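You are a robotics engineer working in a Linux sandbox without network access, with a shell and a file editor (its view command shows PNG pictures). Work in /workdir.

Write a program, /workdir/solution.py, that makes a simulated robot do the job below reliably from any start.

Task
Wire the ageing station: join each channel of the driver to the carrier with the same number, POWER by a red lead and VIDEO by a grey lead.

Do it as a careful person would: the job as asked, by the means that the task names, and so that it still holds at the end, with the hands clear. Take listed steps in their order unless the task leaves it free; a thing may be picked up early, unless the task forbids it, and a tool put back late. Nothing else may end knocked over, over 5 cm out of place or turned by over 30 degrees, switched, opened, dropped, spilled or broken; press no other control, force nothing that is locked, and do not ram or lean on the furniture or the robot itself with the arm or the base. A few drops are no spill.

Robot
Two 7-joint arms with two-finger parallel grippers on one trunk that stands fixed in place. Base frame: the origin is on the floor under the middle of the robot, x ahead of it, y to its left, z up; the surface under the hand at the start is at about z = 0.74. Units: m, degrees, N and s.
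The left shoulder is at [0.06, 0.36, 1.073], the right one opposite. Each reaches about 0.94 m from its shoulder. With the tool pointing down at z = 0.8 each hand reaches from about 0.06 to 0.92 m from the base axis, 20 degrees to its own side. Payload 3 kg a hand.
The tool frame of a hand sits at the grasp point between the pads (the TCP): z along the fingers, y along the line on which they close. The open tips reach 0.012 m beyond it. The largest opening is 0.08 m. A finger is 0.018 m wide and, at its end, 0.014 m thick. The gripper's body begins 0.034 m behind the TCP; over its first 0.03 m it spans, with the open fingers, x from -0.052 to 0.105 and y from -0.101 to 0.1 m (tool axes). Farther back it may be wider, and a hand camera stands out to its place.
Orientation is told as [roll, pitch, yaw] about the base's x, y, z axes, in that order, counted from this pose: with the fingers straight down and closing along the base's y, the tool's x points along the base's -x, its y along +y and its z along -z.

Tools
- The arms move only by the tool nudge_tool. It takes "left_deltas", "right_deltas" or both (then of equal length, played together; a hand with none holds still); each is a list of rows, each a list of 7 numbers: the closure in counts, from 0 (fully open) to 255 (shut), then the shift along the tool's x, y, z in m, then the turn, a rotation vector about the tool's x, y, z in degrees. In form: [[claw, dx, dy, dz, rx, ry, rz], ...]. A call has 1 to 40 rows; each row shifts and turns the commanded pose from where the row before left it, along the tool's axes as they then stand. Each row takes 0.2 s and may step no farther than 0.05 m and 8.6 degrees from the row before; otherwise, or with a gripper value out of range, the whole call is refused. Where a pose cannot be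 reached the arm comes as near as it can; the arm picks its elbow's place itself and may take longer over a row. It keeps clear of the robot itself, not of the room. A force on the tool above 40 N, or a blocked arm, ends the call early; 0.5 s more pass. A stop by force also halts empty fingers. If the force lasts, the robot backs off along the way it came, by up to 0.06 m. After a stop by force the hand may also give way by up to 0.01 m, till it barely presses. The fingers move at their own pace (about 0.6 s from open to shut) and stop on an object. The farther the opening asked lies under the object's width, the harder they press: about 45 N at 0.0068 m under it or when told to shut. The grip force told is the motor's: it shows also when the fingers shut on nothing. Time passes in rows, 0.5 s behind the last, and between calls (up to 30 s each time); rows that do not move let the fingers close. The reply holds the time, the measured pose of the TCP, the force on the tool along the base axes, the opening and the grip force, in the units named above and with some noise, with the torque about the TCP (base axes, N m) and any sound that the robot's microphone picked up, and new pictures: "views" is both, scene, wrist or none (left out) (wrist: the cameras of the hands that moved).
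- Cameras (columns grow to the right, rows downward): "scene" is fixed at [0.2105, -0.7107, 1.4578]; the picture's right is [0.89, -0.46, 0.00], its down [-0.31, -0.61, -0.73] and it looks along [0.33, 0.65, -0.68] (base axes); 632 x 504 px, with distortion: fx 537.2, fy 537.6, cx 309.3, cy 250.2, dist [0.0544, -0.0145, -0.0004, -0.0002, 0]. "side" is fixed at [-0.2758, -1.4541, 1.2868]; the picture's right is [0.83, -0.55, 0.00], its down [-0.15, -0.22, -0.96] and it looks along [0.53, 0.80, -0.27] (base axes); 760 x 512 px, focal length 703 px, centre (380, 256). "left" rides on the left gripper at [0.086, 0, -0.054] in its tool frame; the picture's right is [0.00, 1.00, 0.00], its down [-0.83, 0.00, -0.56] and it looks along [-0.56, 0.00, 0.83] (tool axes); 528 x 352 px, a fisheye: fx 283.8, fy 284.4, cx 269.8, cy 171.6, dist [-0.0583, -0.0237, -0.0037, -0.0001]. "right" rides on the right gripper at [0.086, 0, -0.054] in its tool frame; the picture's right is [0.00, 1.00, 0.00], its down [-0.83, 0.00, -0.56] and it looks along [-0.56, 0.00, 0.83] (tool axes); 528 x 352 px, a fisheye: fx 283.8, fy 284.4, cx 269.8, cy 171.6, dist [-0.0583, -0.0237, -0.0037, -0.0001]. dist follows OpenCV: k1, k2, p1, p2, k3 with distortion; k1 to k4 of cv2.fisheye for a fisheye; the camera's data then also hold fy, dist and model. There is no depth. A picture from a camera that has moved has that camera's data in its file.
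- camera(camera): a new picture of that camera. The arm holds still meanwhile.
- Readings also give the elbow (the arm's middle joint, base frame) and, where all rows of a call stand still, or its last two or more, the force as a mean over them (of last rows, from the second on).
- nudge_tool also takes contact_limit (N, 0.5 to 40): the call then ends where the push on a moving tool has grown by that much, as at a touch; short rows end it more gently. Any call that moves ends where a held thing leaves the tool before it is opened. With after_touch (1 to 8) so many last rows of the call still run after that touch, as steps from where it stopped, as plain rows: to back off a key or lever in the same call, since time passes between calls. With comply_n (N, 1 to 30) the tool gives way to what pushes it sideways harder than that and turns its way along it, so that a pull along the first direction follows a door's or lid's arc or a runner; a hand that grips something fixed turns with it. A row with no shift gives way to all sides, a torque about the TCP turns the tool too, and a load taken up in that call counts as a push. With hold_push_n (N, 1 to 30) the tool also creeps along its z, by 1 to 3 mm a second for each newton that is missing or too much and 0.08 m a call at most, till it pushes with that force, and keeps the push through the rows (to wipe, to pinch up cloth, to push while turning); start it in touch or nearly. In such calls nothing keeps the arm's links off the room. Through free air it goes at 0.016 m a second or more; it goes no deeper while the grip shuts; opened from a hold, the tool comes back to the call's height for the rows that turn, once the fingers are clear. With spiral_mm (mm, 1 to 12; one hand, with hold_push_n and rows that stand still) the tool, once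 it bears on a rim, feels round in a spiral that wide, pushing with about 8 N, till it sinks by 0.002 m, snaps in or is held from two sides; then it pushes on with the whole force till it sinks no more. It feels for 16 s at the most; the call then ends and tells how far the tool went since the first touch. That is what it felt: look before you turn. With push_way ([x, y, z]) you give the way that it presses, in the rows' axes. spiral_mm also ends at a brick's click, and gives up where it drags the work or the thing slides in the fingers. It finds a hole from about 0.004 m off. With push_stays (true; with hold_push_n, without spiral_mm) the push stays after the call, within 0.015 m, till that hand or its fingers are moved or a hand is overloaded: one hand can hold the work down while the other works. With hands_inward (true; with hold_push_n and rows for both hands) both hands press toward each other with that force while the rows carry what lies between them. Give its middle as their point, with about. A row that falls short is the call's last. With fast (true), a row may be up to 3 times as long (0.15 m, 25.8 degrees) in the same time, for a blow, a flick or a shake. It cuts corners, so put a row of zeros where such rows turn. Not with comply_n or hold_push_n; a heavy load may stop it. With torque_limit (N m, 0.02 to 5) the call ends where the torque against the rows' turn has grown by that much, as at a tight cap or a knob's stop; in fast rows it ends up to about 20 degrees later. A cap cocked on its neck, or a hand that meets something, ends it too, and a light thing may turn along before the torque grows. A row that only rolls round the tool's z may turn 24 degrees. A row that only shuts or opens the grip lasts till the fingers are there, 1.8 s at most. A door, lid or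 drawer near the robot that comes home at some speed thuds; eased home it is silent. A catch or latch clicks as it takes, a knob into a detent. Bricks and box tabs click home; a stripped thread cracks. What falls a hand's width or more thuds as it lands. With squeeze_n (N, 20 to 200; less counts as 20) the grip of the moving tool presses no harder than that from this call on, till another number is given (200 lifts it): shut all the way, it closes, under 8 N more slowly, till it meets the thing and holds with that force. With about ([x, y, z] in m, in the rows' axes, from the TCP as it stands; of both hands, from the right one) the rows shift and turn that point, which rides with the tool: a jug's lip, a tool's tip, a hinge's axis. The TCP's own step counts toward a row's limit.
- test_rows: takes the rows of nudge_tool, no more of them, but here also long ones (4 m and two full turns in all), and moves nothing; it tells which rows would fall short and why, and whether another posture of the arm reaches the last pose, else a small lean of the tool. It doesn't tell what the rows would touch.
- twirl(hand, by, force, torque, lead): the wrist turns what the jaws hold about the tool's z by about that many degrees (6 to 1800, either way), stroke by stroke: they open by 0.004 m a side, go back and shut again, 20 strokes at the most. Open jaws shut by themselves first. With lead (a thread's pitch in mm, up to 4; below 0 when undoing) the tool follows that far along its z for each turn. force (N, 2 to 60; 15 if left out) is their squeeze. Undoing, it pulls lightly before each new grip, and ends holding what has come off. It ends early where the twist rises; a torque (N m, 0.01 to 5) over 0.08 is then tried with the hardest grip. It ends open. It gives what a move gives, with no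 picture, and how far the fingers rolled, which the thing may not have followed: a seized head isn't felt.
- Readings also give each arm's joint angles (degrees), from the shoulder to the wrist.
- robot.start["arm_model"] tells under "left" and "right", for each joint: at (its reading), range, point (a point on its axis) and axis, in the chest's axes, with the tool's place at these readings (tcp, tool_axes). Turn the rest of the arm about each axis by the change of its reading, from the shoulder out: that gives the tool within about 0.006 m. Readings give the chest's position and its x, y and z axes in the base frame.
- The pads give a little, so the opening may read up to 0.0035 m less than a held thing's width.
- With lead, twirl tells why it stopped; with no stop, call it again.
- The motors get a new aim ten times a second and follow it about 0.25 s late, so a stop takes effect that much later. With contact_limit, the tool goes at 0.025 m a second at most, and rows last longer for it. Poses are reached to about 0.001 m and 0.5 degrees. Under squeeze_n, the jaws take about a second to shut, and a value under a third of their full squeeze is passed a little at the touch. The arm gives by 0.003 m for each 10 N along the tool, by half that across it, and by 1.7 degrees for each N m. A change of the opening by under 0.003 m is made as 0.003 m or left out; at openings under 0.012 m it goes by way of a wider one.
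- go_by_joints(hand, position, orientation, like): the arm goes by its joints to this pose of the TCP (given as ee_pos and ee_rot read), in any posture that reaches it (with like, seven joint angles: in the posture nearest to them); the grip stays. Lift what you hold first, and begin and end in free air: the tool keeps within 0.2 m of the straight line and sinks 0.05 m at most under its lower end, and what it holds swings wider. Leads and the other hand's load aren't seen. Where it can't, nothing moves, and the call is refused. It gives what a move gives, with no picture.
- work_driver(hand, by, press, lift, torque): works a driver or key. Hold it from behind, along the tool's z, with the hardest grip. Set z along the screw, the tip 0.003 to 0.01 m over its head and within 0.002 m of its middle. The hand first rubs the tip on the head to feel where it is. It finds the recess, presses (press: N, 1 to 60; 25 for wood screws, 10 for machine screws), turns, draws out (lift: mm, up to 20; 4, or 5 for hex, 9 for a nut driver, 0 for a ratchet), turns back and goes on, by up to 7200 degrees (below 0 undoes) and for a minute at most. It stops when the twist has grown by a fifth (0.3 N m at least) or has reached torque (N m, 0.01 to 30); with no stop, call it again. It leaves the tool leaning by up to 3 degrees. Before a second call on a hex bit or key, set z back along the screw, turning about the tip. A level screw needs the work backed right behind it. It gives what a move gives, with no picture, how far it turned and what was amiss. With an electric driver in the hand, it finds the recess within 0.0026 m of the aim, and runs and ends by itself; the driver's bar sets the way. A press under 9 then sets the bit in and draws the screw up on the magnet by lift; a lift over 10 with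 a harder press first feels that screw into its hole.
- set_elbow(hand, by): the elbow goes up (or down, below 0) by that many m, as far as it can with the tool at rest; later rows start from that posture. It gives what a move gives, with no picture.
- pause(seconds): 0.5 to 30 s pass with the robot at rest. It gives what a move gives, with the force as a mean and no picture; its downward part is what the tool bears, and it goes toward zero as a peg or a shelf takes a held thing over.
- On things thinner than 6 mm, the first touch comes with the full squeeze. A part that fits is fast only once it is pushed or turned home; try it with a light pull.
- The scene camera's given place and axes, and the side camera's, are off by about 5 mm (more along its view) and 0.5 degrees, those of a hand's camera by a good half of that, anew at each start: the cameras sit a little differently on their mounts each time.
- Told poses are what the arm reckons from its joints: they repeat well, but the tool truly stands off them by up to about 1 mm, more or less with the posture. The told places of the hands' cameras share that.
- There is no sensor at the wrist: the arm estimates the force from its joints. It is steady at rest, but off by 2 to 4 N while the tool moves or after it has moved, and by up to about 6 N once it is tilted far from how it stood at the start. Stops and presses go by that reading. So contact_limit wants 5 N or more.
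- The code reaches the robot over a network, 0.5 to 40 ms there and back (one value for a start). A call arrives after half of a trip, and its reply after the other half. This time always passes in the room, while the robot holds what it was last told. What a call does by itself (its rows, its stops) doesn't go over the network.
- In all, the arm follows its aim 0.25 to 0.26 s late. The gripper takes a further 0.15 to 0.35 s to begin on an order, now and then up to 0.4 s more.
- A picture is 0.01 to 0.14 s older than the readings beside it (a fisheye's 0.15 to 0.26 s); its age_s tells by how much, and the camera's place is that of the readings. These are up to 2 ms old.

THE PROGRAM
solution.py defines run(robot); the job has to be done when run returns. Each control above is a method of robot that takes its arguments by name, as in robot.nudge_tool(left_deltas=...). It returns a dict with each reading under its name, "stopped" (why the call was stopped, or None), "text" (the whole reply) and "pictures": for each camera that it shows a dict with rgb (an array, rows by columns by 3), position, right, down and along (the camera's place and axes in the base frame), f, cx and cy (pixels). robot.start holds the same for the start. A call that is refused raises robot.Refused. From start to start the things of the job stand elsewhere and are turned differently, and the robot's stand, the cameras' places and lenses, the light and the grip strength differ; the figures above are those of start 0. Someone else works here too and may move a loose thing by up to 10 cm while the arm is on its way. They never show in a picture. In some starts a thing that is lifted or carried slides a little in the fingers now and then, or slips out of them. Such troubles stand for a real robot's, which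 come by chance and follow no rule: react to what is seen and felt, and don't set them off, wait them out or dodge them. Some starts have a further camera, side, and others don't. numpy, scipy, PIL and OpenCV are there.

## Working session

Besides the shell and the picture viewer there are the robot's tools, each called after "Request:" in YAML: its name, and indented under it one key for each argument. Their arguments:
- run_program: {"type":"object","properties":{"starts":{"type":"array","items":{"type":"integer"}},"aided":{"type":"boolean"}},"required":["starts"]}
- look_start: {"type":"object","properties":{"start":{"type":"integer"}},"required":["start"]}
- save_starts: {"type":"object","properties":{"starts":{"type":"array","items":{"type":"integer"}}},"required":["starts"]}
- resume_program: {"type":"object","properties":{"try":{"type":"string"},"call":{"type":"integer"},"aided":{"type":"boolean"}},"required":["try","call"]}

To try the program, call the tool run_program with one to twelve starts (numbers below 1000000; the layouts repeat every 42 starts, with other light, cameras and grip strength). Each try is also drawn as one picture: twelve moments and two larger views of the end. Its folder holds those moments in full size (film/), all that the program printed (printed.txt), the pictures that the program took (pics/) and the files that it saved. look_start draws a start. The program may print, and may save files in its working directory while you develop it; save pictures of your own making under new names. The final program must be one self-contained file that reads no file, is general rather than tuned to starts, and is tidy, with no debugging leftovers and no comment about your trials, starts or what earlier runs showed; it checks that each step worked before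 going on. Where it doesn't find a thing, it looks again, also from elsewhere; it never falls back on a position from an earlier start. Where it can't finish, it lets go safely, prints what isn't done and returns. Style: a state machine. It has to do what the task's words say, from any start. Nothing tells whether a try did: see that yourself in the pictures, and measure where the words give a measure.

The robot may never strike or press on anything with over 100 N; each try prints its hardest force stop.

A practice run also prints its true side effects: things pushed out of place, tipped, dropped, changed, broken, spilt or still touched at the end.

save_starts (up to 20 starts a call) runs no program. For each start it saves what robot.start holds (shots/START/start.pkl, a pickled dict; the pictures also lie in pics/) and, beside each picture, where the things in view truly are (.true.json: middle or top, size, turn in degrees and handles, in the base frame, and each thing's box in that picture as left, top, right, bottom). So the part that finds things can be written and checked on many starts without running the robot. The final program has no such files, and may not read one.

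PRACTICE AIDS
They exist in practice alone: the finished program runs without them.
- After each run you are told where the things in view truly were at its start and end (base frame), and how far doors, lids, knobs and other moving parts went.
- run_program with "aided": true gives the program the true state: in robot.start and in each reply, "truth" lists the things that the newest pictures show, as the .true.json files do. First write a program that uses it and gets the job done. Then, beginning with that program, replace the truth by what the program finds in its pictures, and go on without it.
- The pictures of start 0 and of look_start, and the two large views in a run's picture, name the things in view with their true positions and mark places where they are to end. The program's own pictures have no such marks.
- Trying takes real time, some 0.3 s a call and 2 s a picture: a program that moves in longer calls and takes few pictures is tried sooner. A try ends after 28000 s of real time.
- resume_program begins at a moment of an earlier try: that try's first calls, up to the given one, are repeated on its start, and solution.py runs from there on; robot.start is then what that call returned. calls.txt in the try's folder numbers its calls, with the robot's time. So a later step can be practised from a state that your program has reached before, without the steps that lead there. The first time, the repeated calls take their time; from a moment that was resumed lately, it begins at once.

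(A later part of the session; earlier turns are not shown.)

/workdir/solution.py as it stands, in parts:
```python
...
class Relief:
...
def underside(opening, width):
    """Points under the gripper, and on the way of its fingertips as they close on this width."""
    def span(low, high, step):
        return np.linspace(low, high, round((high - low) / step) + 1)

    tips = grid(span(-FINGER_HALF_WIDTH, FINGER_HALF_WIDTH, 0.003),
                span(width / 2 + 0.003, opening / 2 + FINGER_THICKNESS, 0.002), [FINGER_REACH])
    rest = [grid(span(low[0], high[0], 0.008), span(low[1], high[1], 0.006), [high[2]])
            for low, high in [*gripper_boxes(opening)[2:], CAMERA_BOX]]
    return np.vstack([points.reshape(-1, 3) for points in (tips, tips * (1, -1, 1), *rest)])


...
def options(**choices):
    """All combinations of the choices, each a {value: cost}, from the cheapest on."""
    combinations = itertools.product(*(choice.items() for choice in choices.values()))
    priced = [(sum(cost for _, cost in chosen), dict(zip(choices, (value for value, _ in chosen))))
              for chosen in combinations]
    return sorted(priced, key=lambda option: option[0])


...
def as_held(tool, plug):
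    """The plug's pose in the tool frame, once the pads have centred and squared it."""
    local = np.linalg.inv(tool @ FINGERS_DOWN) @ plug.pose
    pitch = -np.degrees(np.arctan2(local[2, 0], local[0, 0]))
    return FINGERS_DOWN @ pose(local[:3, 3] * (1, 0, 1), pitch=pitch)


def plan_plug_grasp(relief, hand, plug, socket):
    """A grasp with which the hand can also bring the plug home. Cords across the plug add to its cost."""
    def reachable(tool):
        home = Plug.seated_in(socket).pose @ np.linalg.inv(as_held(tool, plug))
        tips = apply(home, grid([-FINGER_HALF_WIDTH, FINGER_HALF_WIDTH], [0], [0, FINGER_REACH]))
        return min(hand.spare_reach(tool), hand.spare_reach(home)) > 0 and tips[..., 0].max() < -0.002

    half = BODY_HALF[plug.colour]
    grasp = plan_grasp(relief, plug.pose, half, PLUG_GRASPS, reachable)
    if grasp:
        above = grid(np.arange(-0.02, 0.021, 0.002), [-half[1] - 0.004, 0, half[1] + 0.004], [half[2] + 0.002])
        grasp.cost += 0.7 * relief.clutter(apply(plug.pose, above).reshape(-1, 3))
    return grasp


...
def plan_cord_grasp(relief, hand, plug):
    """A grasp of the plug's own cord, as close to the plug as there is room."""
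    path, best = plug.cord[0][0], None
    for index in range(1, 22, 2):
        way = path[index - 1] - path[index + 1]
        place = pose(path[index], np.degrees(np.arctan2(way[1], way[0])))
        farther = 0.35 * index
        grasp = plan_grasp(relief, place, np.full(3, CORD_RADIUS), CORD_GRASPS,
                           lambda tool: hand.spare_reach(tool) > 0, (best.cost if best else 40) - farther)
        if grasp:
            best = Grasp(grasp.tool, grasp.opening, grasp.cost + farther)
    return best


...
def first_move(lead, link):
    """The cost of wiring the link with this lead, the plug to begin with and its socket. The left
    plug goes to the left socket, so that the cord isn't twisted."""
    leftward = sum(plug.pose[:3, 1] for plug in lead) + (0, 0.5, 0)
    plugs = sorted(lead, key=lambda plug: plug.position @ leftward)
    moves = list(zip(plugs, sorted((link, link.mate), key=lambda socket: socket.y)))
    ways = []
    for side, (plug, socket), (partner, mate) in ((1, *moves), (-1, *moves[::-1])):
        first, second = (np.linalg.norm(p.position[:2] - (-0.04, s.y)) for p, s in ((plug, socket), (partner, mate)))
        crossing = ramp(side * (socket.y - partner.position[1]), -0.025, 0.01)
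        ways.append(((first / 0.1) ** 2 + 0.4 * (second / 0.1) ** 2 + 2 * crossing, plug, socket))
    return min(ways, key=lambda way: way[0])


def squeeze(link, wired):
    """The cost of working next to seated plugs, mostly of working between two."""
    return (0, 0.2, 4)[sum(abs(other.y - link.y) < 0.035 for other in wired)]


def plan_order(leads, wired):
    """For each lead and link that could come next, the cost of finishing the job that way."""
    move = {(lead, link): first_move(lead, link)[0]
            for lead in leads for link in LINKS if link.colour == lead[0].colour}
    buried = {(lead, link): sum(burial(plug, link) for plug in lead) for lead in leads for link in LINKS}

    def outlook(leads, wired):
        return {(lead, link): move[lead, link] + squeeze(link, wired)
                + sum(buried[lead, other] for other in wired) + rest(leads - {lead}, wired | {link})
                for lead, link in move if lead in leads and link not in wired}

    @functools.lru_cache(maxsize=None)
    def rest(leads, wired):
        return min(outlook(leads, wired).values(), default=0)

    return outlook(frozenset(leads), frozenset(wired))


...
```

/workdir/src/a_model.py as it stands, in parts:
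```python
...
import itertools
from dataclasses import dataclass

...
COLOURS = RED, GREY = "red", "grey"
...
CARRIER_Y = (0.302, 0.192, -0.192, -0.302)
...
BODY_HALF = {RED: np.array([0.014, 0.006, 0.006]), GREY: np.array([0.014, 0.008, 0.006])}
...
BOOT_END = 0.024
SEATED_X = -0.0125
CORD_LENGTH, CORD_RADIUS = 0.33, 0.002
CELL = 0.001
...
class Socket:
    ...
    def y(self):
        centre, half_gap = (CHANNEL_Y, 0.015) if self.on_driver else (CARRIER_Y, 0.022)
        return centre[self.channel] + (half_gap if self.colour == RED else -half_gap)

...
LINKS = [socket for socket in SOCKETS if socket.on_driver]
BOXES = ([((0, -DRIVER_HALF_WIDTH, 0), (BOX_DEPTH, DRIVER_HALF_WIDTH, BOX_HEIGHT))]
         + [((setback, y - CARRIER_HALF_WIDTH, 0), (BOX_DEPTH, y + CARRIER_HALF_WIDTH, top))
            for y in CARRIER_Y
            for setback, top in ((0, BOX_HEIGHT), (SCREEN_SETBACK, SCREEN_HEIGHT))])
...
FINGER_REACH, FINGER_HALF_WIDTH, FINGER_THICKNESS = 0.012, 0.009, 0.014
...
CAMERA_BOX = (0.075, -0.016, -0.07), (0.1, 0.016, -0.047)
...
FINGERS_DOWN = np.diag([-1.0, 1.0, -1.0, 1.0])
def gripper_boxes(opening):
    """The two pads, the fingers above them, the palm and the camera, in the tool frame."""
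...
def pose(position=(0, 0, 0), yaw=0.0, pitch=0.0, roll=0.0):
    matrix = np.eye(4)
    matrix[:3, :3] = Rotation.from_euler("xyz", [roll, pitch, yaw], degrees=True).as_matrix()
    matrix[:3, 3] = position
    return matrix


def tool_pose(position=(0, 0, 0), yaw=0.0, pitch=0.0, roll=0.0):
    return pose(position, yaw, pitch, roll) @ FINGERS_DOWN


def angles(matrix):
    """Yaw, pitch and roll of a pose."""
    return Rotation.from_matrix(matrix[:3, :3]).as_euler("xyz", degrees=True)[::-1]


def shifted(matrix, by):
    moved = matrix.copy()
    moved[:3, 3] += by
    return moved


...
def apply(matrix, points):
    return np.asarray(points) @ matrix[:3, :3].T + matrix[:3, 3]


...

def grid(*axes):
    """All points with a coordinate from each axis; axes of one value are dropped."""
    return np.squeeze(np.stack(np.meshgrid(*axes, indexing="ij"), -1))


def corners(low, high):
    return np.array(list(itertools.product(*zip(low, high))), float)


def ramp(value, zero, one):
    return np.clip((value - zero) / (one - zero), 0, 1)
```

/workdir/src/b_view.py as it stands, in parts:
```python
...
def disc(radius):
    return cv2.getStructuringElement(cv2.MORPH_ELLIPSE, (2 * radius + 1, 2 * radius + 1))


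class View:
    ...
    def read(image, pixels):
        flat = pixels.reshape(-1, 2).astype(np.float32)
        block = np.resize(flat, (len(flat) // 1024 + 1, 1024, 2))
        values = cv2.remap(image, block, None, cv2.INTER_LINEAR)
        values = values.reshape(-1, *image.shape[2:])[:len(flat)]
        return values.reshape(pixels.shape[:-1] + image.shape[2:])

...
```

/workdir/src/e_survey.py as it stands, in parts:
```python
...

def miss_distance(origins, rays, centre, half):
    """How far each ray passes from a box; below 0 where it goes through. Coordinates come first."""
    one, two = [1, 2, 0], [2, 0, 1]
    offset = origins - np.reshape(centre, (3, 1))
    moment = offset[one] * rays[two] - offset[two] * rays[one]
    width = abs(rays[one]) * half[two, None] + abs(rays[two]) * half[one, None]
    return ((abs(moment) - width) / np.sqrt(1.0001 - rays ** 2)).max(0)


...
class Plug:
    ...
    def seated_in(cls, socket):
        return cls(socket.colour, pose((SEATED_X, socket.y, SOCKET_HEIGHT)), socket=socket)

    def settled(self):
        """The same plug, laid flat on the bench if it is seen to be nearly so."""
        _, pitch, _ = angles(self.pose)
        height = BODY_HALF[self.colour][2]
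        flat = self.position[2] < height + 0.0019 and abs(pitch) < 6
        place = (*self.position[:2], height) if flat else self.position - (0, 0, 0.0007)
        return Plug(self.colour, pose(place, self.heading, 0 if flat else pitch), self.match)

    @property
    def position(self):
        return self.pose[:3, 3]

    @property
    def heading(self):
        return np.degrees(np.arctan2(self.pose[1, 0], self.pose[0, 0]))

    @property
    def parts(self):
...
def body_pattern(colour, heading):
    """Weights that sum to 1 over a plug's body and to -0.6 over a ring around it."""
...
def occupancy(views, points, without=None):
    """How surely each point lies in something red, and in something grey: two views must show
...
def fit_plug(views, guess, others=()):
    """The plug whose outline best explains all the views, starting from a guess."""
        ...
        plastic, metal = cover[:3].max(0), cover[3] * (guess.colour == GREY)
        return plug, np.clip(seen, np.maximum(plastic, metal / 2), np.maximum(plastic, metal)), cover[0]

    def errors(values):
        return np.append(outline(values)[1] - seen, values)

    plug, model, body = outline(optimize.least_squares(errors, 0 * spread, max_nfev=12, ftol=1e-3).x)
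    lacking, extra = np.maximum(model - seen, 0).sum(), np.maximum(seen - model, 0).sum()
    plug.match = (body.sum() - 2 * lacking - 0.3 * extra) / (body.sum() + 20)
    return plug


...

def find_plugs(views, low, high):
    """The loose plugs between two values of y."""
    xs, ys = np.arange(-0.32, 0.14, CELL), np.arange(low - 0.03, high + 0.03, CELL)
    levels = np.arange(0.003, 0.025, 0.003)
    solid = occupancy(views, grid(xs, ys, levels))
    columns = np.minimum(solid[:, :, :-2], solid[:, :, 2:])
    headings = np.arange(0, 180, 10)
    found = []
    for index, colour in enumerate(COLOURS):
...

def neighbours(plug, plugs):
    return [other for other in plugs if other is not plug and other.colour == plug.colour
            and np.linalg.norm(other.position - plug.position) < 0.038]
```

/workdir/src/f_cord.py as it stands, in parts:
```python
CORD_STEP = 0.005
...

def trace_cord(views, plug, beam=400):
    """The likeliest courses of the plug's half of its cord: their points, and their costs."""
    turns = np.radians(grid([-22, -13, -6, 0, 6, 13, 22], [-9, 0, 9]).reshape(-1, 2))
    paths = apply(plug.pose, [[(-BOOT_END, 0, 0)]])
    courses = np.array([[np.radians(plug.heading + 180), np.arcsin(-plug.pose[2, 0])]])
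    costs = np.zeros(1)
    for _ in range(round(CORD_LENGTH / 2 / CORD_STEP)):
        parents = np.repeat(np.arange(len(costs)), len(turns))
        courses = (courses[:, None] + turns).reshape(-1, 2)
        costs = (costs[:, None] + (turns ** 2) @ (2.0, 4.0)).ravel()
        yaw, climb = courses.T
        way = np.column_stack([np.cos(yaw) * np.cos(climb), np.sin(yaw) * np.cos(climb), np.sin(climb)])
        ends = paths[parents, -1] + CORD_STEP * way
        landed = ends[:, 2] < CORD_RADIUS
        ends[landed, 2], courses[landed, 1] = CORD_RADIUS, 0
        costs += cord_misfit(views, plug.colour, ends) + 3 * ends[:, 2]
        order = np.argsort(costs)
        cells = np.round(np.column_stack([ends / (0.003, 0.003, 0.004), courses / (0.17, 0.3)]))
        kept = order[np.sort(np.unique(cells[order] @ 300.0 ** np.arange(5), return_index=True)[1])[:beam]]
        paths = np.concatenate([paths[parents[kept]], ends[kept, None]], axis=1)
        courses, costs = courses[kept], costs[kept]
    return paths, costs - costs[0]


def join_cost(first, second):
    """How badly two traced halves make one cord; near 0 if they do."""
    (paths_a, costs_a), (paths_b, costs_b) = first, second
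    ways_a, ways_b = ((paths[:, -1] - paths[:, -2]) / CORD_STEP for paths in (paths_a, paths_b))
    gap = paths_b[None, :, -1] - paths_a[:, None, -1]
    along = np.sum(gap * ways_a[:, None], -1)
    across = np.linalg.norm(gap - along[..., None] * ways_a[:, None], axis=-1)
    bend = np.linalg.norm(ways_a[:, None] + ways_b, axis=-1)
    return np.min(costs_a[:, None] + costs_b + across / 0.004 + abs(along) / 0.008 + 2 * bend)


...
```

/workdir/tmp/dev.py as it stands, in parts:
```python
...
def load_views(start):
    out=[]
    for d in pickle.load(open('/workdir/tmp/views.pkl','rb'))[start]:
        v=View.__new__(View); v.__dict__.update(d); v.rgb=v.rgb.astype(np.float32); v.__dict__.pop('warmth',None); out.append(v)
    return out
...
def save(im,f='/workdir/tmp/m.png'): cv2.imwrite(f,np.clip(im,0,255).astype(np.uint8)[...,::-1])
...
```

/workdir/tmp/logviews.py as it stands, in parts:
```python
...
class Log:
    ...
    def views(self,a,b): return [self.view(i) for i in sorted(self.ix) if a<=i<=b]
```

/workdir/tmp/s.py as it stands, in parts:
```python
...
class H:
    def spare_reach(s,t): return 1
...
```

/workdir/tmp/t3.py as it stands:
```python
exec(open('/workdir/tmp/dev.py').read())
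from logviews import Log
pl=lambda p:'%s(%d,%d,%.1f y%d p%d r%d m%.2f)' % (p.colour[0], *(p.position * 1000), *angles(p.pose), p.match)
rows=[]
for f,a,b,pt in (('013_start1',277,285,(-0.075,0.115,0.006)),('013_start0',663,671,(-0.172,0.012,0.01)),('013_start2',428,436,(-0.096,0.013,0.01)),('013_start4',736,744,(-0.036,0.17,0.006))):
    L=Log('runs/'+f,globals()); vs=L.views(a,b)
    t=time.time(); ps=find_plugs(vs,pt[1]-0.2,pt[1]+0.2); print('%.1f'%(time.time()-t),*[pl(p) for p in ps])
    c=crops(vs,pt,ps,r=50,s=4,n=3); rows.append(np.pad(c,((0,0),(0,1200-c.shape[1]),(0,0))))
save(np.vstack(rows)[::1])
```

View /workdir/tmp/m.png

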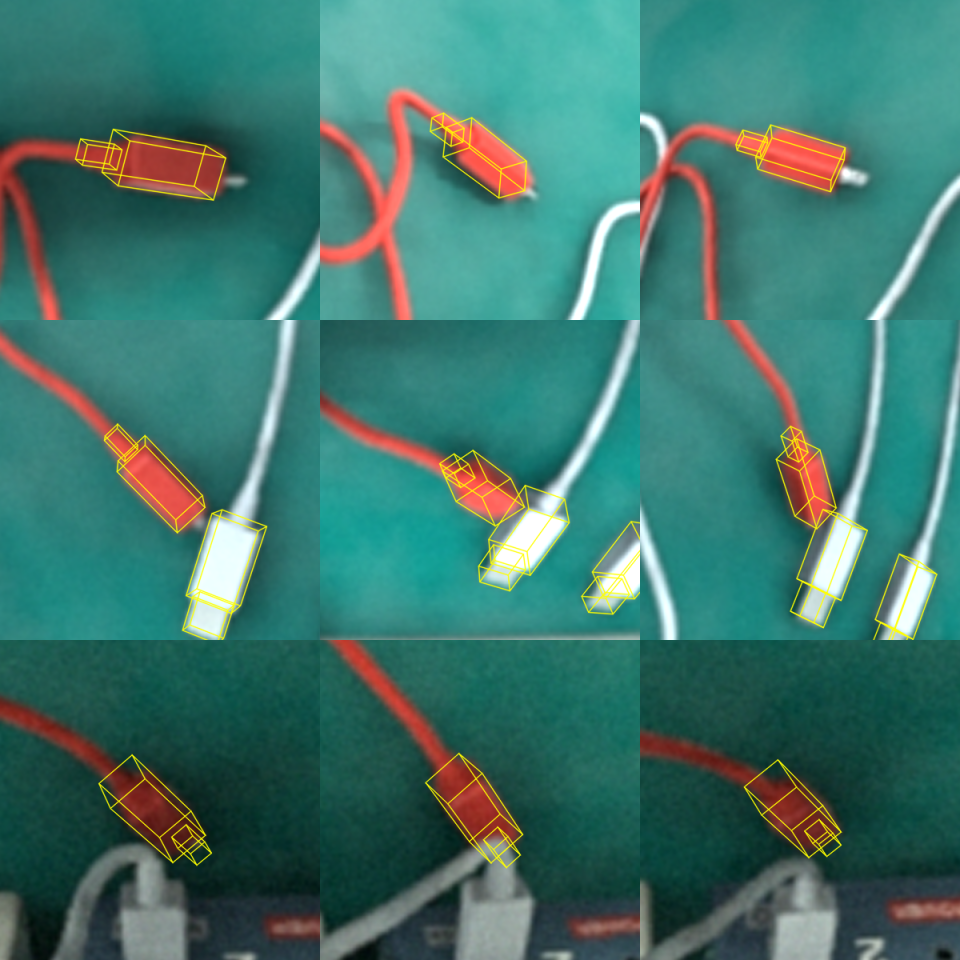

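```bash
cd /workdir; python3 - <<'EOF'
s=open('src/e_survey.py').read()
a=s.index('def find_plugs(')
b=s.index('def neighbours(')
new='''def guess_plugs(colour, solid, points):
    """Rough poses of the plugs in a grid of occupancy. Each round erases what it has found, so that
    the next one sees the plugs that touch those."""
    columns = np.minimum(solid[..., :-2], solid[..., 2:])
    footprint = columns.max(-1)
    headings = np.arange(0, 180, 10)
    guesses = []
    for _ in range(3):
        fits = np.array([cv2.filter2D(footprint, -1, body_pattern(colour, heading))
                         for heading in headings])
        best = fits.max(0)
        for row, column in np.argwhere((best > 0.45) & (best == cv2.dilate(best, disc(20)))):
            if footprint[row, column] < 0.3:
                continue
            filled = columns[row, column]
            place = points[row, column, 1 + np.argmax(filled >= 0.8 * filled.max())]
            guesses.append(Plug(colour, pose(place, headings[fits[:, row, column].argmax()])))
            local = apply(np.linalg.inv(guesses[-1].pose), points[:, :, 0])
            footprint[np.all(abs(local[..., :2]) < BODY_HALF[colour][:2] + (0.006, 0.001), -1)] = 0
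    return guesses


def find_plugs(views, low, high):
    """The loose plugs between two values of y."""
    points = grid(np.arange(-0.32, 0.14, CELL), np.arange(low - 0.03, high + 0.03, CELL),
                  np.arange(0.003, 0.025, 0.003))
    solid = occupancy(views, points)
    plugs = [guess for index, colour in enumerate(COLOURS)
             for guess in guess_plugs(colour, solid[..., index], points)]
    for index, guess in enumerate(plugs):
        close = neighbours(guess, plugs)
        fits = [fit_plug(views, Plug(guess.colour, guess.pose @ pose(yaw=flip)), close) for flip in (0, 180)]
        plugs[index] = max(fits, key=lambda plug: plug.match)
    for _ in range(2):
        plugs = [plug for plug in plugs if plug.match > 0.25]
        for index, plug in enumerate(plugs):
            if neighbours(plug, plugs):
                plugs[index] = fit_plug(views, plug, neighbours(plug, plugs))
    return [plug for plug in plugs if plug.match > 0.35 and low < plug.position[1] < high]


'''
s=s[:a]+new+s[b:]
s=s.replace('''    plug.match = (body.sum() - 2 * lacking - 0.3 * extra) / (body.sum() + 20)
''','''    plug.match = (body.sum() - 2 * lacking - 0.3 * extra) / (body.sum() + 20)
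    plug.match -= 0.06 * trace_cord(views, plug, 0.03, 30)[1][0]
''')
open('src/e_survey.py','w').write(s)
s=open('src/f_cord.py').read()
s=s.replace('''def trace_cord(views, plug, beam=400):
    """The likeliest courses of the plug's half of its cord: their points, and their costs."""''','''def trace_cord(views, plug, length=CORD_LENGTH / 2, beam=400):
    """The likeliest courses of a plug's cord: their points and their costs, from the best on."""''')
s=s.replace('round(CORD_LENGTH / 2 / CORD_STEP)','round(length / CORD_STEP)').replace('return paths, costs - costs[0]','return paths, costs')
s=s.replace('''    return np.min(costs_a[:, None] + costs_b + across''','''    detour = (costs_a - costs_a[0])[:, None] + costs_b - costs_b[0]
    return np.min(detour + across''')
open('src/f_cord.py','w').write(s)
EOF
python3 tmp/t3.py
cat > tmp/t4.py <<'EOF'
exec(open('/workdir/tmp/dev.py').read())
pl=lambda p:'%s(%d,%d,%.0f y%d m%.2f)' % (p.colour[0], *(p.position * 1000), p.heading, p.match)
for s in (0,3,11,25,36,38,39):
    vs=load_views(s); t=time.time(); ps=find_plugs(vs,-0.5,0.5)
    print(s,len(vs),'%.1fs'%(time.time()-t),len(ps),'minmatch %.2f'%min(p.match for p in ps),*[pl(p) for p in ps if p.match<0.6 or abs(p.heading)>50 or p.position[2]>0.009])
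EOF
python3 tmp/t4.py
```

```text
3.1 r(-68,111,6.3 y30 p0 r-1 m0.80) r(-80,120,6.9 y24 p-2 r-6 m0.79) g(-97,279,8.0 y35 p-2 r-6 m0.72) g(-70,241,7.5 y35 p-1 r3 m0.76)
3.1 r(-172,13,12.6 y65 p20 r10 m0.59) g(-57,-164,8.3 y-31 p-3 r-6 m0.62) g(-50,194,6.5 y-4 p-1 r0 m0.58) g(-43,-125,8.5 y-28 p-4 r0 m0.65)
3.4 r(-153,119,6.4 y-27 p0 r-5 m0.78) r(-132,160,6.7 y-27 p-1 r-2 m0.74) r(-94,14,13.1 y39 p18 r-5 m0.71) g(-69,32,7.2 y-20 p-2 r3 m0.69) g(-53,76,7.6 y-20 p-2 r-10 m0.68)
4.4 r(-78,366,5.5 y34 p2 r4 m0.54) r(-53,327,5.7 y31 p3 r2 m0.80) r(-35,167,8.7 y36 p12 r-13 m0.57) g(-128,211,7.1 y8 p0 r0 m0.83) g(-129,260,6.9 y6 p18 r17 m0.49)
0 16 22.6s 16 minmatch 0.55 g(-61,-378,8 y1 m0.57) g(-48,240,8 y-5 m0.59) g(-47,-129,8 y-10 m0.55)
3 16 25.9s 16 minmatch 0.61
11 16 26.6s 16 minmatch 0.52 g(-104,-130,7 y-31 m0.59) g(-72,66,8 y-10 m0.59) g(-58,111,8 y-12 m0.52)
25 16 27.1s 16 minmatch 0.53 g(-105,-385,7 y8 m0.53)
36 16 30.5s 16 minmatch 0.62
38 16 23.6s 16 minmatch 0.50 g(-103,53,8 y10 m0.53) g(-95,8,8 y10 m0.56) g(-89,-345,8 y-9 m0.57) g(-82,-300,7 y-9 m0.56) g(-76,-196,8 y-6 m0.58) g(-72,245,8 y10 m0.55) g(-71,-150,8 y-6 m0.50)
39 16 21.5s 16 minmatch 0.54 g(-101,59,8 y-8 m0.58) g(-46,137,9 y-3 m0.54)
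```

```bash
cd /workdir; cat > src/g_grasp.py <<'EOF'


# ---------------------------------------------------------------- planning a grasp

class Relief:
    """What stands in the way around a plug, as three maps: the heights of the rigid things, the
    heights of the leads that lie about as low as the plug, and where cords hang above that."""

    CELL = 0.002

    def __init__(self, views, target, loose, seated):
        self.corner = np.array([-0.34, target.position[1] - 0.17])
        self.sweep_height = target.position[2] + BODY_HALF[target.colour][2] + 0.001
        xs, ys = (start + self.CELL * np.arange(n) for start, n in zip(self.corner, (260, 170)))
        levels = np.arange(-0.012, 0.067, 0.003)
        solid = occupancy(views, grid(xs, ys, levels), without=target).max(-1) > 0.5
        upright = np.pad(np.ones((1, 1, 3)), ((1, 1), (1, 1), (0, 0)))
        runs = ndimage.find_objects(ndimage.label(solid, upright)[0])
        self.rigid, self.low, self.high = np.zeros((3, len(xs), len(ys)))
        for row, column, run in runs:
            middle = levels[run].mean()
            if middle > self.sweep_height + 0.003:
                self.high[row, column] = 1
            elif levels[run][-1] > 0.001:
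                self.low[row, column] = max(middle, CORD_RADIUS) + CORD_RADIUS
        ground = grid(xs, ys, [0])
        for low, high in BOXES:
            inside = np.all((ground > np.subtract(low, 0.003)) & (ground < np.add(high, 0.003)), -1)
            self.rigid[inside] = np.maximum(self.rigid[inside], high[2] + 0.001)
        for plug in [*loose, *map(Plug.seated_in, seated)]:
            heights = self.rigid if plug.socket else self.low
            local = apply(np.linalg.inv(plug.pose), ground + (0, 0, plug.position[2]))
            for centre, half in plug.parts:
                inside = np.all(abs(local - centre)[..., :2] < half[:2] + 0.001, -1)
                heights[inside] = np.maximum(heights[inside], plug.position[2] + half[2])

    def read(self, layer, points):
        cells = np.rint((points[..., :2] - self.corner) / self.CELL).astype(int)
        rows, columns = np.moveaxis(np.clip(cells, 0, np.subtract(layer.shape, 1)), -1, 0)
        return layer[rows, columns]

    def blocked(self, points):
        """Whether any of the points lies in something rigid."""
        return np.any(self.read(self.rigid, points) > points[..., 2], -1)

    def clutter(self, points):
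        """A cost of about 1 for each point that lies well inside a low lead."""
        return ramp(self.read(self.low, points) - points[..., 2], -0.0005, 0.0035).sum(-1)

    def overhead(self, points, weights=1):
        """The weight of the points that have a cord hanging above them."""
        return (self.read(self.high, points) * weights).sum(-1)

    def crowding(self, spots, heading):
        """The cost of a plug lying at each of these spots, to be gripped there later."""
        def around(length, width, z):
            area = grid(span(-length, length, 0.003), span(-width, width, 0.003), [z])
            return spots[:, None] * (1, 1, 0) + apply(pose(yaw=heading), area.reshape(-1, 3))

        near_edge = (spots[:, 0] < -0.24) | (abs(spots[:, 1]) > max(CARRIER_Y) + 0.09)
        return (0.3 * self.clutter(around(0.024, 0.027, 0.0045))
                + 0.05 * self.overhead(around(0.018, 0.021, 0))
                + 10 * self.blocked(around(0.027, 0.039, 0.03)) + 20 * near_edge)


@functools.lru_cache(maxsize=None)
def underside(opening, width):
    """Points under the gripper, and on the way of its fingertips as they close on this width."""
    tips = grid(span(-FINGER_HALF_WIDTH, FINGER_HALF_WIDTH, 0.003),
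                span(width / 2 + 0.003, opening / 2 + FINGER_THICKNESS, 0.002), [FINGER_REACH])
    rest = [grid(span(low[0], high[0], 0.008), span(low[1], high[1], 0.006), [high[2]])
            for low, high in [*gripper_boxes(opening)[2:], CAMERA_BOX]]
    return np.vstack([points.reshape(-1, 3) for points in (tips, tips * (1, -1, 1), *rest)])


@dataclass
class Grasp:
    tool: np.ndarray
    entry: np.ndarray
    opening: float
    cost: float


def options(**choices):
    """All combinations of the choices, each a {value: cost}, from the cheapest on."""
    combinations = itertools.product(*(choice.items() for choice in choices.values()))
    priced = [(sum(cost for _, cost in chosen), [value for value, _ in chosen]) for chosen in combinations]
    return sorted(priced, key=lambda option: option[0])


def both_ways(costs):
    return {sign * value: cost for value, cost in costs.items() for sign in (1, -1)}


PLUG_GRASPS = options(lift={0.002: 0, 0.0035: 0.3, 0.005: 0.8, 0.0065: 2},
                      along={-0.002: 0, -0.006: 0.6, 0.0: 0.4, -0.009: 2},
                      aside=both_ways({0: 0, 0.0025: 0.6}), gap={0.005: 0, 0.0025: 0.5},
                      yaw=both_ways({0: 0, 8: 0.8, 16: 2.2}),
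                      pitch={0: 0, -7: 0.5, -14: 1.1, -21: 2, 8: 1},
                      roll=both_ways({0: 0, 3: 0.8, 6: 2}))
CORD_GRASPS = options(lift={0: 0}, along={0: 0},
                      aside=both_ways({0: 0, 0.002: 0.5}), gap={0.006: 0, 0.004: 0.7},
                      yaw=both_ways({0: 0, 20: 0.8, 40: 2}),
                      pitch={0: 0, -8: 0.8, -15: 2}, roll={0: 0})
SWEEPS = np.arange(-0.06, 0.061, 0.005)


def plan_entry(relief, tool, opening, side):
    """Where to come down so that no hanging cord gets between the fingers, where it would catch on
    the pads, and the cost of that. From there the hand goes sideways, pushing such cords away."""
    reach = opening / 2 + FINGER_THICKNESS + 0.002
    area = grid(span(-0.012, 0.012, 0.002), span(-reach, reach, 0.002), [FINGER_REACH]).reshape(-1, 3)
    weights = 0.6 * ramp(abs(area[:, 1]), reach + 0.001, opening / 2)
    rise = max(relief.sweep_height - apply(tool, (0, 0, FINGER_REACH))[2], 0.004)
    shifts = SWEEPS[:, None] * tool[:3, 1] * (1, 1, 0) + (0, 0, rise)
    costs = (relief.overhead(apply(tool, area) + shifts[:, None], weights)
             + 30 * abs(SWEEPS) + 0.7 * (shifts[:, 1] * side < -0.001))
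    blocked = relief.blocked(apply(tool, underside(opening, opening)) + shifts[:, None])
    middle = len(SWEEPS) // 2
    for outward in (np.s_[middle:], np.s_[middle::-1]):
        costs[outward][np.logical_or.accumulate(blocked[outward])] = np.inf
    return shifted(tool, shifts[costs.argmin()]), costs.min()


def plan_grasp(relief, place, half, grasps, reachable, side=0, limit=40.0):
    """The cheapest of these grasps of a thing with this pose and these half sizes, or None. It
    prefers to come in from the given side."""
    bottom = pose(place[:3, 3] - (0, 0, half[2]), angles(place)[0])
    best = None
    for cost, (lift, along, aside, gap, yaw, pitch, roll) in grasps:
        if cost >= limit:
            break
        if abs(aside) > gap - 0.002:
            continue
        slant = np.radians(abs(yaw))
        opening = round(2 * (half[1] / np.cos(slant) + FINGER_HALF_WIDTH * np.tan(slant) + gap), 3)
        tool = bottom @ tool_pose((along, aside, lift), yaw, pitch, roll) @ pose((0, 0, -FINGER_REACH))
        points = apply(tool, underside(opening, 2 * half[1]))
        cost += relief.clutter(points)
        if cost >= limit or relief.blocked(points + (0, 0, 0.003)):
            continue
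        entry, entry_cost = plan_entry(relief, tool, opening, side)
        if cost + entry_cost < limit and reachable(tool):
            limit = cost + entry_cost
            best = Grasp(tool, entry, opening, limit)
    return best


def as_held(tool, plug):
    """The plug's pose in the tool frame, once the pads have centred and squared it."""
    local = np.linalg.inv(tool @ FINGERS_DOWN) @ plug.pose
    pitch = -np.degrees(np.arctan2(local[2, 0], local[0, 0]))
    return FINGERS_DOWN @ pose(local[:3, 3] * (1, 0, 1), pitch=pitch)


def plan_plug_grasp(relief, hand, plug, socket, limit):
    """A grasp with which the hand can also bring the plug home."""
    def reachable(tool):
        home = Plug.seated_in(socket).pose @ np.linalg.inv(as_held(tool, plug))
        tips = apply(home, grid([-FINGER_HALF_WIDTH, FINGER_HALF_WIDTH], [0], [0, FINGER_REACH]))
        return min(hand.spare_reach(tool), hand.spare_reach(home)) > 0 and tips[..., 0].max() < -0.003

    side = np.sign(socket.y - plug.position[1])
    return plan_grasp(relief, plug.pose, BODY_HALF[plug.colour], PLUG_GRASPS, reachable, side, limit)


def is_covered(relief, plug):
    """Whether a cord crosses the front of the plug."""
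    front = grid(span(0, 0.026, 0.002), span(-0.012, 0.012, 0.002), [BODY_HALF[plug.colour][2]])
    points = apply(plug.pose, front.reshape(-1, 3))
    return relief.clutter(points) + relief.overhead(points) > 4


def plan_cord_grasp(relief, hand, plug):
    """A grasp of the plug's own cord, as close to the plug as there is room."""
    path, best = plug.cord[0][0], None
    for index in range(1, 22, 2):
        way = path[index - 1] - path[index + 1]
        place = pose(path[index], np.degrees(np.arctan2(way[1], way[0])))
        farther = 0.3 * index
        grasp = plan_grasp(relief, place, np.full(3, CORD_RADIUS), CORD_GRASPS,
                           lambda tool: hand.spare_reach(tool) > 0, limit=(best.cost if best else 30) - farther)
        if grasp:
            best = replace(grasp, cost=grasp.cost + farther)
    return best


def plan_pull(relief, plug, tool):
    """The shift of a hand on the plug's cord that draws the plug to a freer place."""
    way = (tool[:3, 3] - plug.position) * (1, 1, 0)
    lever = np.linalg.norm(way)
    lengths, turns = grid([0.03, 0.045, 0.06, 0.08], [0, -20, 20, -45, 45]).reshape(-1, 2).T
    shifts = np.array([apply(pose(yaw=turn), way * length / lever) for length, turn in zip(lengths, turns)])
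    towed = way + shifts
    spots = plug.position + towed * (1 - lever / np.linalg.norm(towed, axis=1, keepdims=True))
    return shifts[np.argmin(relief.crowding(spots, plug.heading) + 50 * lengths + 0.01 * abs(turns))]


def free_spot(relief, plug):
    """A pose close to the plug's own where it would lie flat and free."""
    ys = plug.position[1] + span(-0.08, 0.08, 0.01)
    spots = grid(span(-0.19, -0.07, 0.01), ys, [0]).reshape(-1, 3)
    under = grid(span(-0.024, 0.024, 0.003), span(-0.009, 0.009, 0.003), [0.001]).reshape(-1, 3)
    costs = (relief.crowding(spots, 0) + 0.2 * relief.clutter(spots[:, None] + under)
             + 0.2 * relief.overhead(spots[:, None] + under)
             + 60 * np.linalg.norm(spots - plug.position, axis=1))
    return pose(spots[costs.argmin()] + (0, 0, BODY_HALF[plug.colour][2]))


# ---------------------------------------------------------------- planning the order

def loop_of(link):
    """Where the cord will hang, about, once this link is wired."""
    half_span = abs(link.y - link.mate.y) / 2
    depth = np.sqrt((CORD_LENGTH / 2.15) ** 2 - half_span ** 2)
    across = np.linspace(-1, 1, 61)
    return np.column_stack([SEATED_X - BOOT_END - depth * (1 - abs(across) ** 2.2),
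                            (link.y + link.mate.y) / 2 + half_span * across])


def burial(plug, link):
    """The cost of this link's cord and plugs being in the way of a plug that is still loose."""
    loop = loop_of(link)
    distances = np.linalg.norm(loop - plug.position[:2], axis=1)
    lying = ramp(loop[distances.argmin(), 0], -0.1, -0.135)
    beside = min(abs(plug.position[1] - socket.y) for socket in (link, link.mate))
    return (ramp(distances.min(), 0.035, 0.015) * (1.5 + 3 * lying)
            + 3 * ramp(plug.position[0], -0.07, -0.05) * ramp(beside, 0.055, 0.04))


def first_move(lead, link):
    """The cost of wiring the link with this lead, the plug to begin with and its socket. The left
    plug goes to the left socket, so that the cord isn't twisted."""
    leftward = sum(plug.pose[:3, 1] for plug in lead) + (0, 0.5, 0)
    plugs = sorted(lead, key=lambda plug: plug.position @ leftward)
    moves = list(zip(plugs, sorted((link, link.mate), key=lambda socket: socket.y)))
    ways = []
    for side, (plug, socket), (partner, mate) in ((1, *moves), (-1, *moves[::-1])):
        first, second = (np.linalg.norm(p.position[:2] - (-0.04, s.y)) for p, s in ((plug, socket), (partner, mate)))
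        crossing = ramp(side * (socket.y - partner.position[1]), -0.025, 0.01)
        ways.append(((first / 0.1) ** 2 + 0.4 * (second / 0.1) ** 2 + 4 * crossing, plug, socket))
    return min(ways, key=lambda way: way[0])


def squeeze(link, wired):
    """The cost of working next to seated plugs, mostly of working between two."""
    return (0, 0.2, 3)[sum(abs(other.y - link.y) < 0.035 for other in wired)]


def plan_order(leads, wired):
    """For each lead and link that could come next, the cost of finishing the job that way."""
    move = {(lead, link): first_move(lead, link)[0]
            for lead in leads for link in LINKS if link.colour == lead[0].colour}
    buried = {(lead, link): sum(burial(plug, link) for plug in lead) for lead in leads for link in LINKS}

    def outlook(leads, wired):
        return {(lead, link): move[lead, link] + squeeze(link, wired)
                + sum(buried[lead, other] for other in wired) + rest(leads - {lead}, wired | {link})
                for lead, link in move if lead in leads and link not in wired}

    @functools.lru_cache(maxsize=None)
    def rest(leads, wired):
        return min(outlook(leads, wired).values(), default=0)

    return outlook(frozenset(leads), frozenset(wired))
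EOF
python3 - <<'EOF'
s=open('/workdir/src/a_model.py').read()
s=s.replace('from dataclasses import dataclass','from dataclasses import dataclass, replace').replace('SEATED_X = -0.0125','SEATED_X = -0.014')
s=s.replace('''def grid(*axes):''','''def span(low, high, step):
    return np.linspace(low, high, round((high - low) / step) + 1)


def grid(*axes):''')
open('/workdir/src/a_model.py','w').write(s)
s=open('/workdir/src/e_survey.py').read()
a=s.index('    def settled(self):'); b=s.index('    @property\n    def position')
s=s[:a]+'''    def settled(self):
        """The same plug, flat on the bench if it is seen to be nearly so. The shade under a plug
        makes it seem a little higher than it is."""
        _, pitch, _ = angles(self.pose)
        height = BODY_HALF[self.colour][2]
        z = self.position[2] - SEEMS_HIGHER[self.colour]
        flat = z < height + 0.002 and abs(pitch + 1.5) < 5
        place = (*self.position[:2], height if flat else z)
        return Plug(self.colour, pose(place, self.heading, 0 if flat else pitch + 1.5), self.match)

'''+s[b:]
s=s.replace('''def miss_distance(''','''SEEMS_HIGHER = {RED: 0.0008, GREY: 0.0017}


def miss_distance(''')
open('/workdir/src/e_survey.py','w').write(s)
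EOF
cat > tmp/t5.py <<'EOF'
exec(open('/workdir/tmp/dev.py').read())
from logviews import Log
pl=lambda p:'%s(%d,%d,%.1f y%d p%d r%d m%.2f)' % (p.colour[0], *(p.position * 1000), *angles(p.pose), p.match)
ps_=lambda m:'(%.0f,%.0f,%.1f y%.0f p%.0f r%.0f)' % (*(m[:3, 3] * 1000), *angles(m@FINGERS_DOWN))
def S(n): return Socket(int(n[1])-1,RED if n[2]=='r' else GREY,n[0]=='D')
def draw(relief,plug,g,extra=None):
    im=np.dstack([np.clip(relief.low/0.012,0,1)*255,relief.high*200,np.clip(relief.rigid/0.05,0,1)*200]).astype(np.uint8)
    im=cv2.resize(im,None,fx=4,fy=4,interpolation=0)
    px=lambda p:np.int32(((p[...,:2]-relief.corner)/0.002+0.5)[...,::-1]*4)
    for c,h in plug.parts: cv2.polylines(im,[px(apply(plug.pose,corners(np.subtract(c,h),np.add(c,h))[[0,2,6,4]]))],True,(255,255,255),1)
    for gg,col in ((g,(255,255,0)),(extra,(255,0,255))):
      if gg:
        for T in (gg.tool,gg.entry):
            for lo,hi in gripper_boxes(gg.opening)[:2]: cv2.polylines(im,[px(apply(T,corners(lo,hi)[[1,3,7,5]]))],True,col,2 if T is gg.tool else 1)
    return im[300:720,140:540][::-1,::-1]
out=[];last=None
for f,a,b,pt,sock,seated in (('013_start1',207,218,(-74,168),'C2r','D2g C2g D3r C3r'),('013_start1',227,235,(-68,111),'D2r','D2g C2g D3r C3r'),('013_start1',314,325,(-67,-194),'C3g','D2g C2g D3r C3r'),('013_start1',458,469,(-70,-149),'D3g','C3g D3r C3r'),
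   ('013_start4',371,382,(-64,-342),'D4g','C4g C4r'),('013_start4',411,422,(-64,-336),'D4g','C4g C4r'),('013_start4',606,617,(-80,149),'C2r','C2g D2g D2r'),('013_start4',679,690,(-38,176),'C2r','C2g D2g D2r'),
   ('013_start2',239,250,(-102,-1),'D3r','C3g D3g'),('013_start2',268,279,(-86,-123),'C3r','C3g D3g'),('013_start2',367,378,(-39,-37),'D3r','C3g D3g C3r'),('013_start2',408,419,(-50,-30),'D3r','C3g D3g C3r')):
    if f!=last: L=Log('runs/'+f,globals()); last=f
    vs=L.views(a,b); ps=find_plugs(vs,pt[1]/1e3-0.1,pt[1]/1e3+0.1); p=min(ps,key=lambda p:np.linalg.norm(p.position[:2]*1e3-pt))
    t=time.time(); R=Relief(vs,p,[q for q in ps if q is not p],[S(n) for n in seated.split()]); h=vs[0].hand
    g=plan_plug_grasp(R,h,p.settled(),S(sock),15); t1=time.time()-t
    p.cord=trace_cord(vs,p); c=plan_cord_grasp(R,h,p)
    print(f[-1],a,pl(p),'%.1fs'%t1,g and 'c%.1f %s sweep %.0f'%(g.cost,ps_(g.tool),np.linalg.norm((g.entry-g.tool)[:2,3])*1e3),'cov',is_covered(R,p),'| cord',c and 'c%.1f pull %s'%(c.cost,(plan_pull(R,p,c.tool)[:2]*1e3).round()))
    out.append(draw(R,p,g,c))
save(np.vstack([np.hstack(out[i:i+4]) for i in (0,4,8)]))
EOF
python3 tmp/t5.py
```

```text
1 207 r(-74,168,6.9 y11 p-3 r0 m0.78) 0.7s c1.4 (-80,167,14.0 y11 p0 r0) sweep 25 cov True | cord c0.9 pull [-29.  -6.]
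1 227 r(-68,111,6.3 y30 p0 r-9 m0.78) 2.1s None cov True | cord c17.2 pull [-17. -78.]
1 314 g(-67,-194,7.0 y5 p0 r-2 m0.74) 0.8s c0.5 (-69,-194,14.0 y6 p0 r0) sweep 15 cov False | cord c0.3 pull [-29.   7.]
1 458 g(-71,-149,6.9 y14 p-3 r2 m0.69) 0.7s c0.8 (-74,-150,14.0 y15 p0 r0) sweep 25 cov False | cord c1.4 pull [-29. -52.]
4 371 g(-64,-342,6.2 y-59 p0 r5 m0.71) 1.7s c8.4 (-67,-346,18.3 y-75 p8 r6) sweep 0 cov False | cord c3.1 pull [-10.  79.]
4 411 g(-64,-336,7.5 y-17 p0 r-5 m0.69) 0.7s c1.6 (-66,-336,14.0 y-17 p0 r0) sweep 25 cov True | cord c1.0 pull [-24.  18.]
4 606 r(-80,149,6.7 y28 p-3 r-6 m0.74) 0.7s c1.2 (-82,149,14.0 y29 p0 r0) sweep 40 cov True | cord c0.9 pull [-77.  22.]
4 679 r(-38,176,7.4 y28 p-3 r-1 m0.78) 2.6s None cov True | cord c2.0 pull [-22. -77.]
2 239 r(-102,-1,6.8 y-15 p-2 r0 m0.80) 0.6s c0.5 (-104,-1,14.0 y-15 p0 r0) sweep 15 cov False | cord c0.6 pull [-29.   8.]
2 268 r(-86,-123,7.1 y-11 p-2 r-2 m0.78) 1.3s c14.1 (-99,-125,18.1 y4 p-14 r6) sweep 20 cov False | cord c2.8 pull [-24. -19.]
2 367 r(-38,-37,11.7 y25 p16 r-2 m0.75) 2.5s None cov True | cord c1.1 pull [-56.  21.]
2 408 r(-50,-30,11.7 y33 p18 r-5 m0.78) 2.2s None cov False | cord c1.2 pull [-59.  12.]
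```

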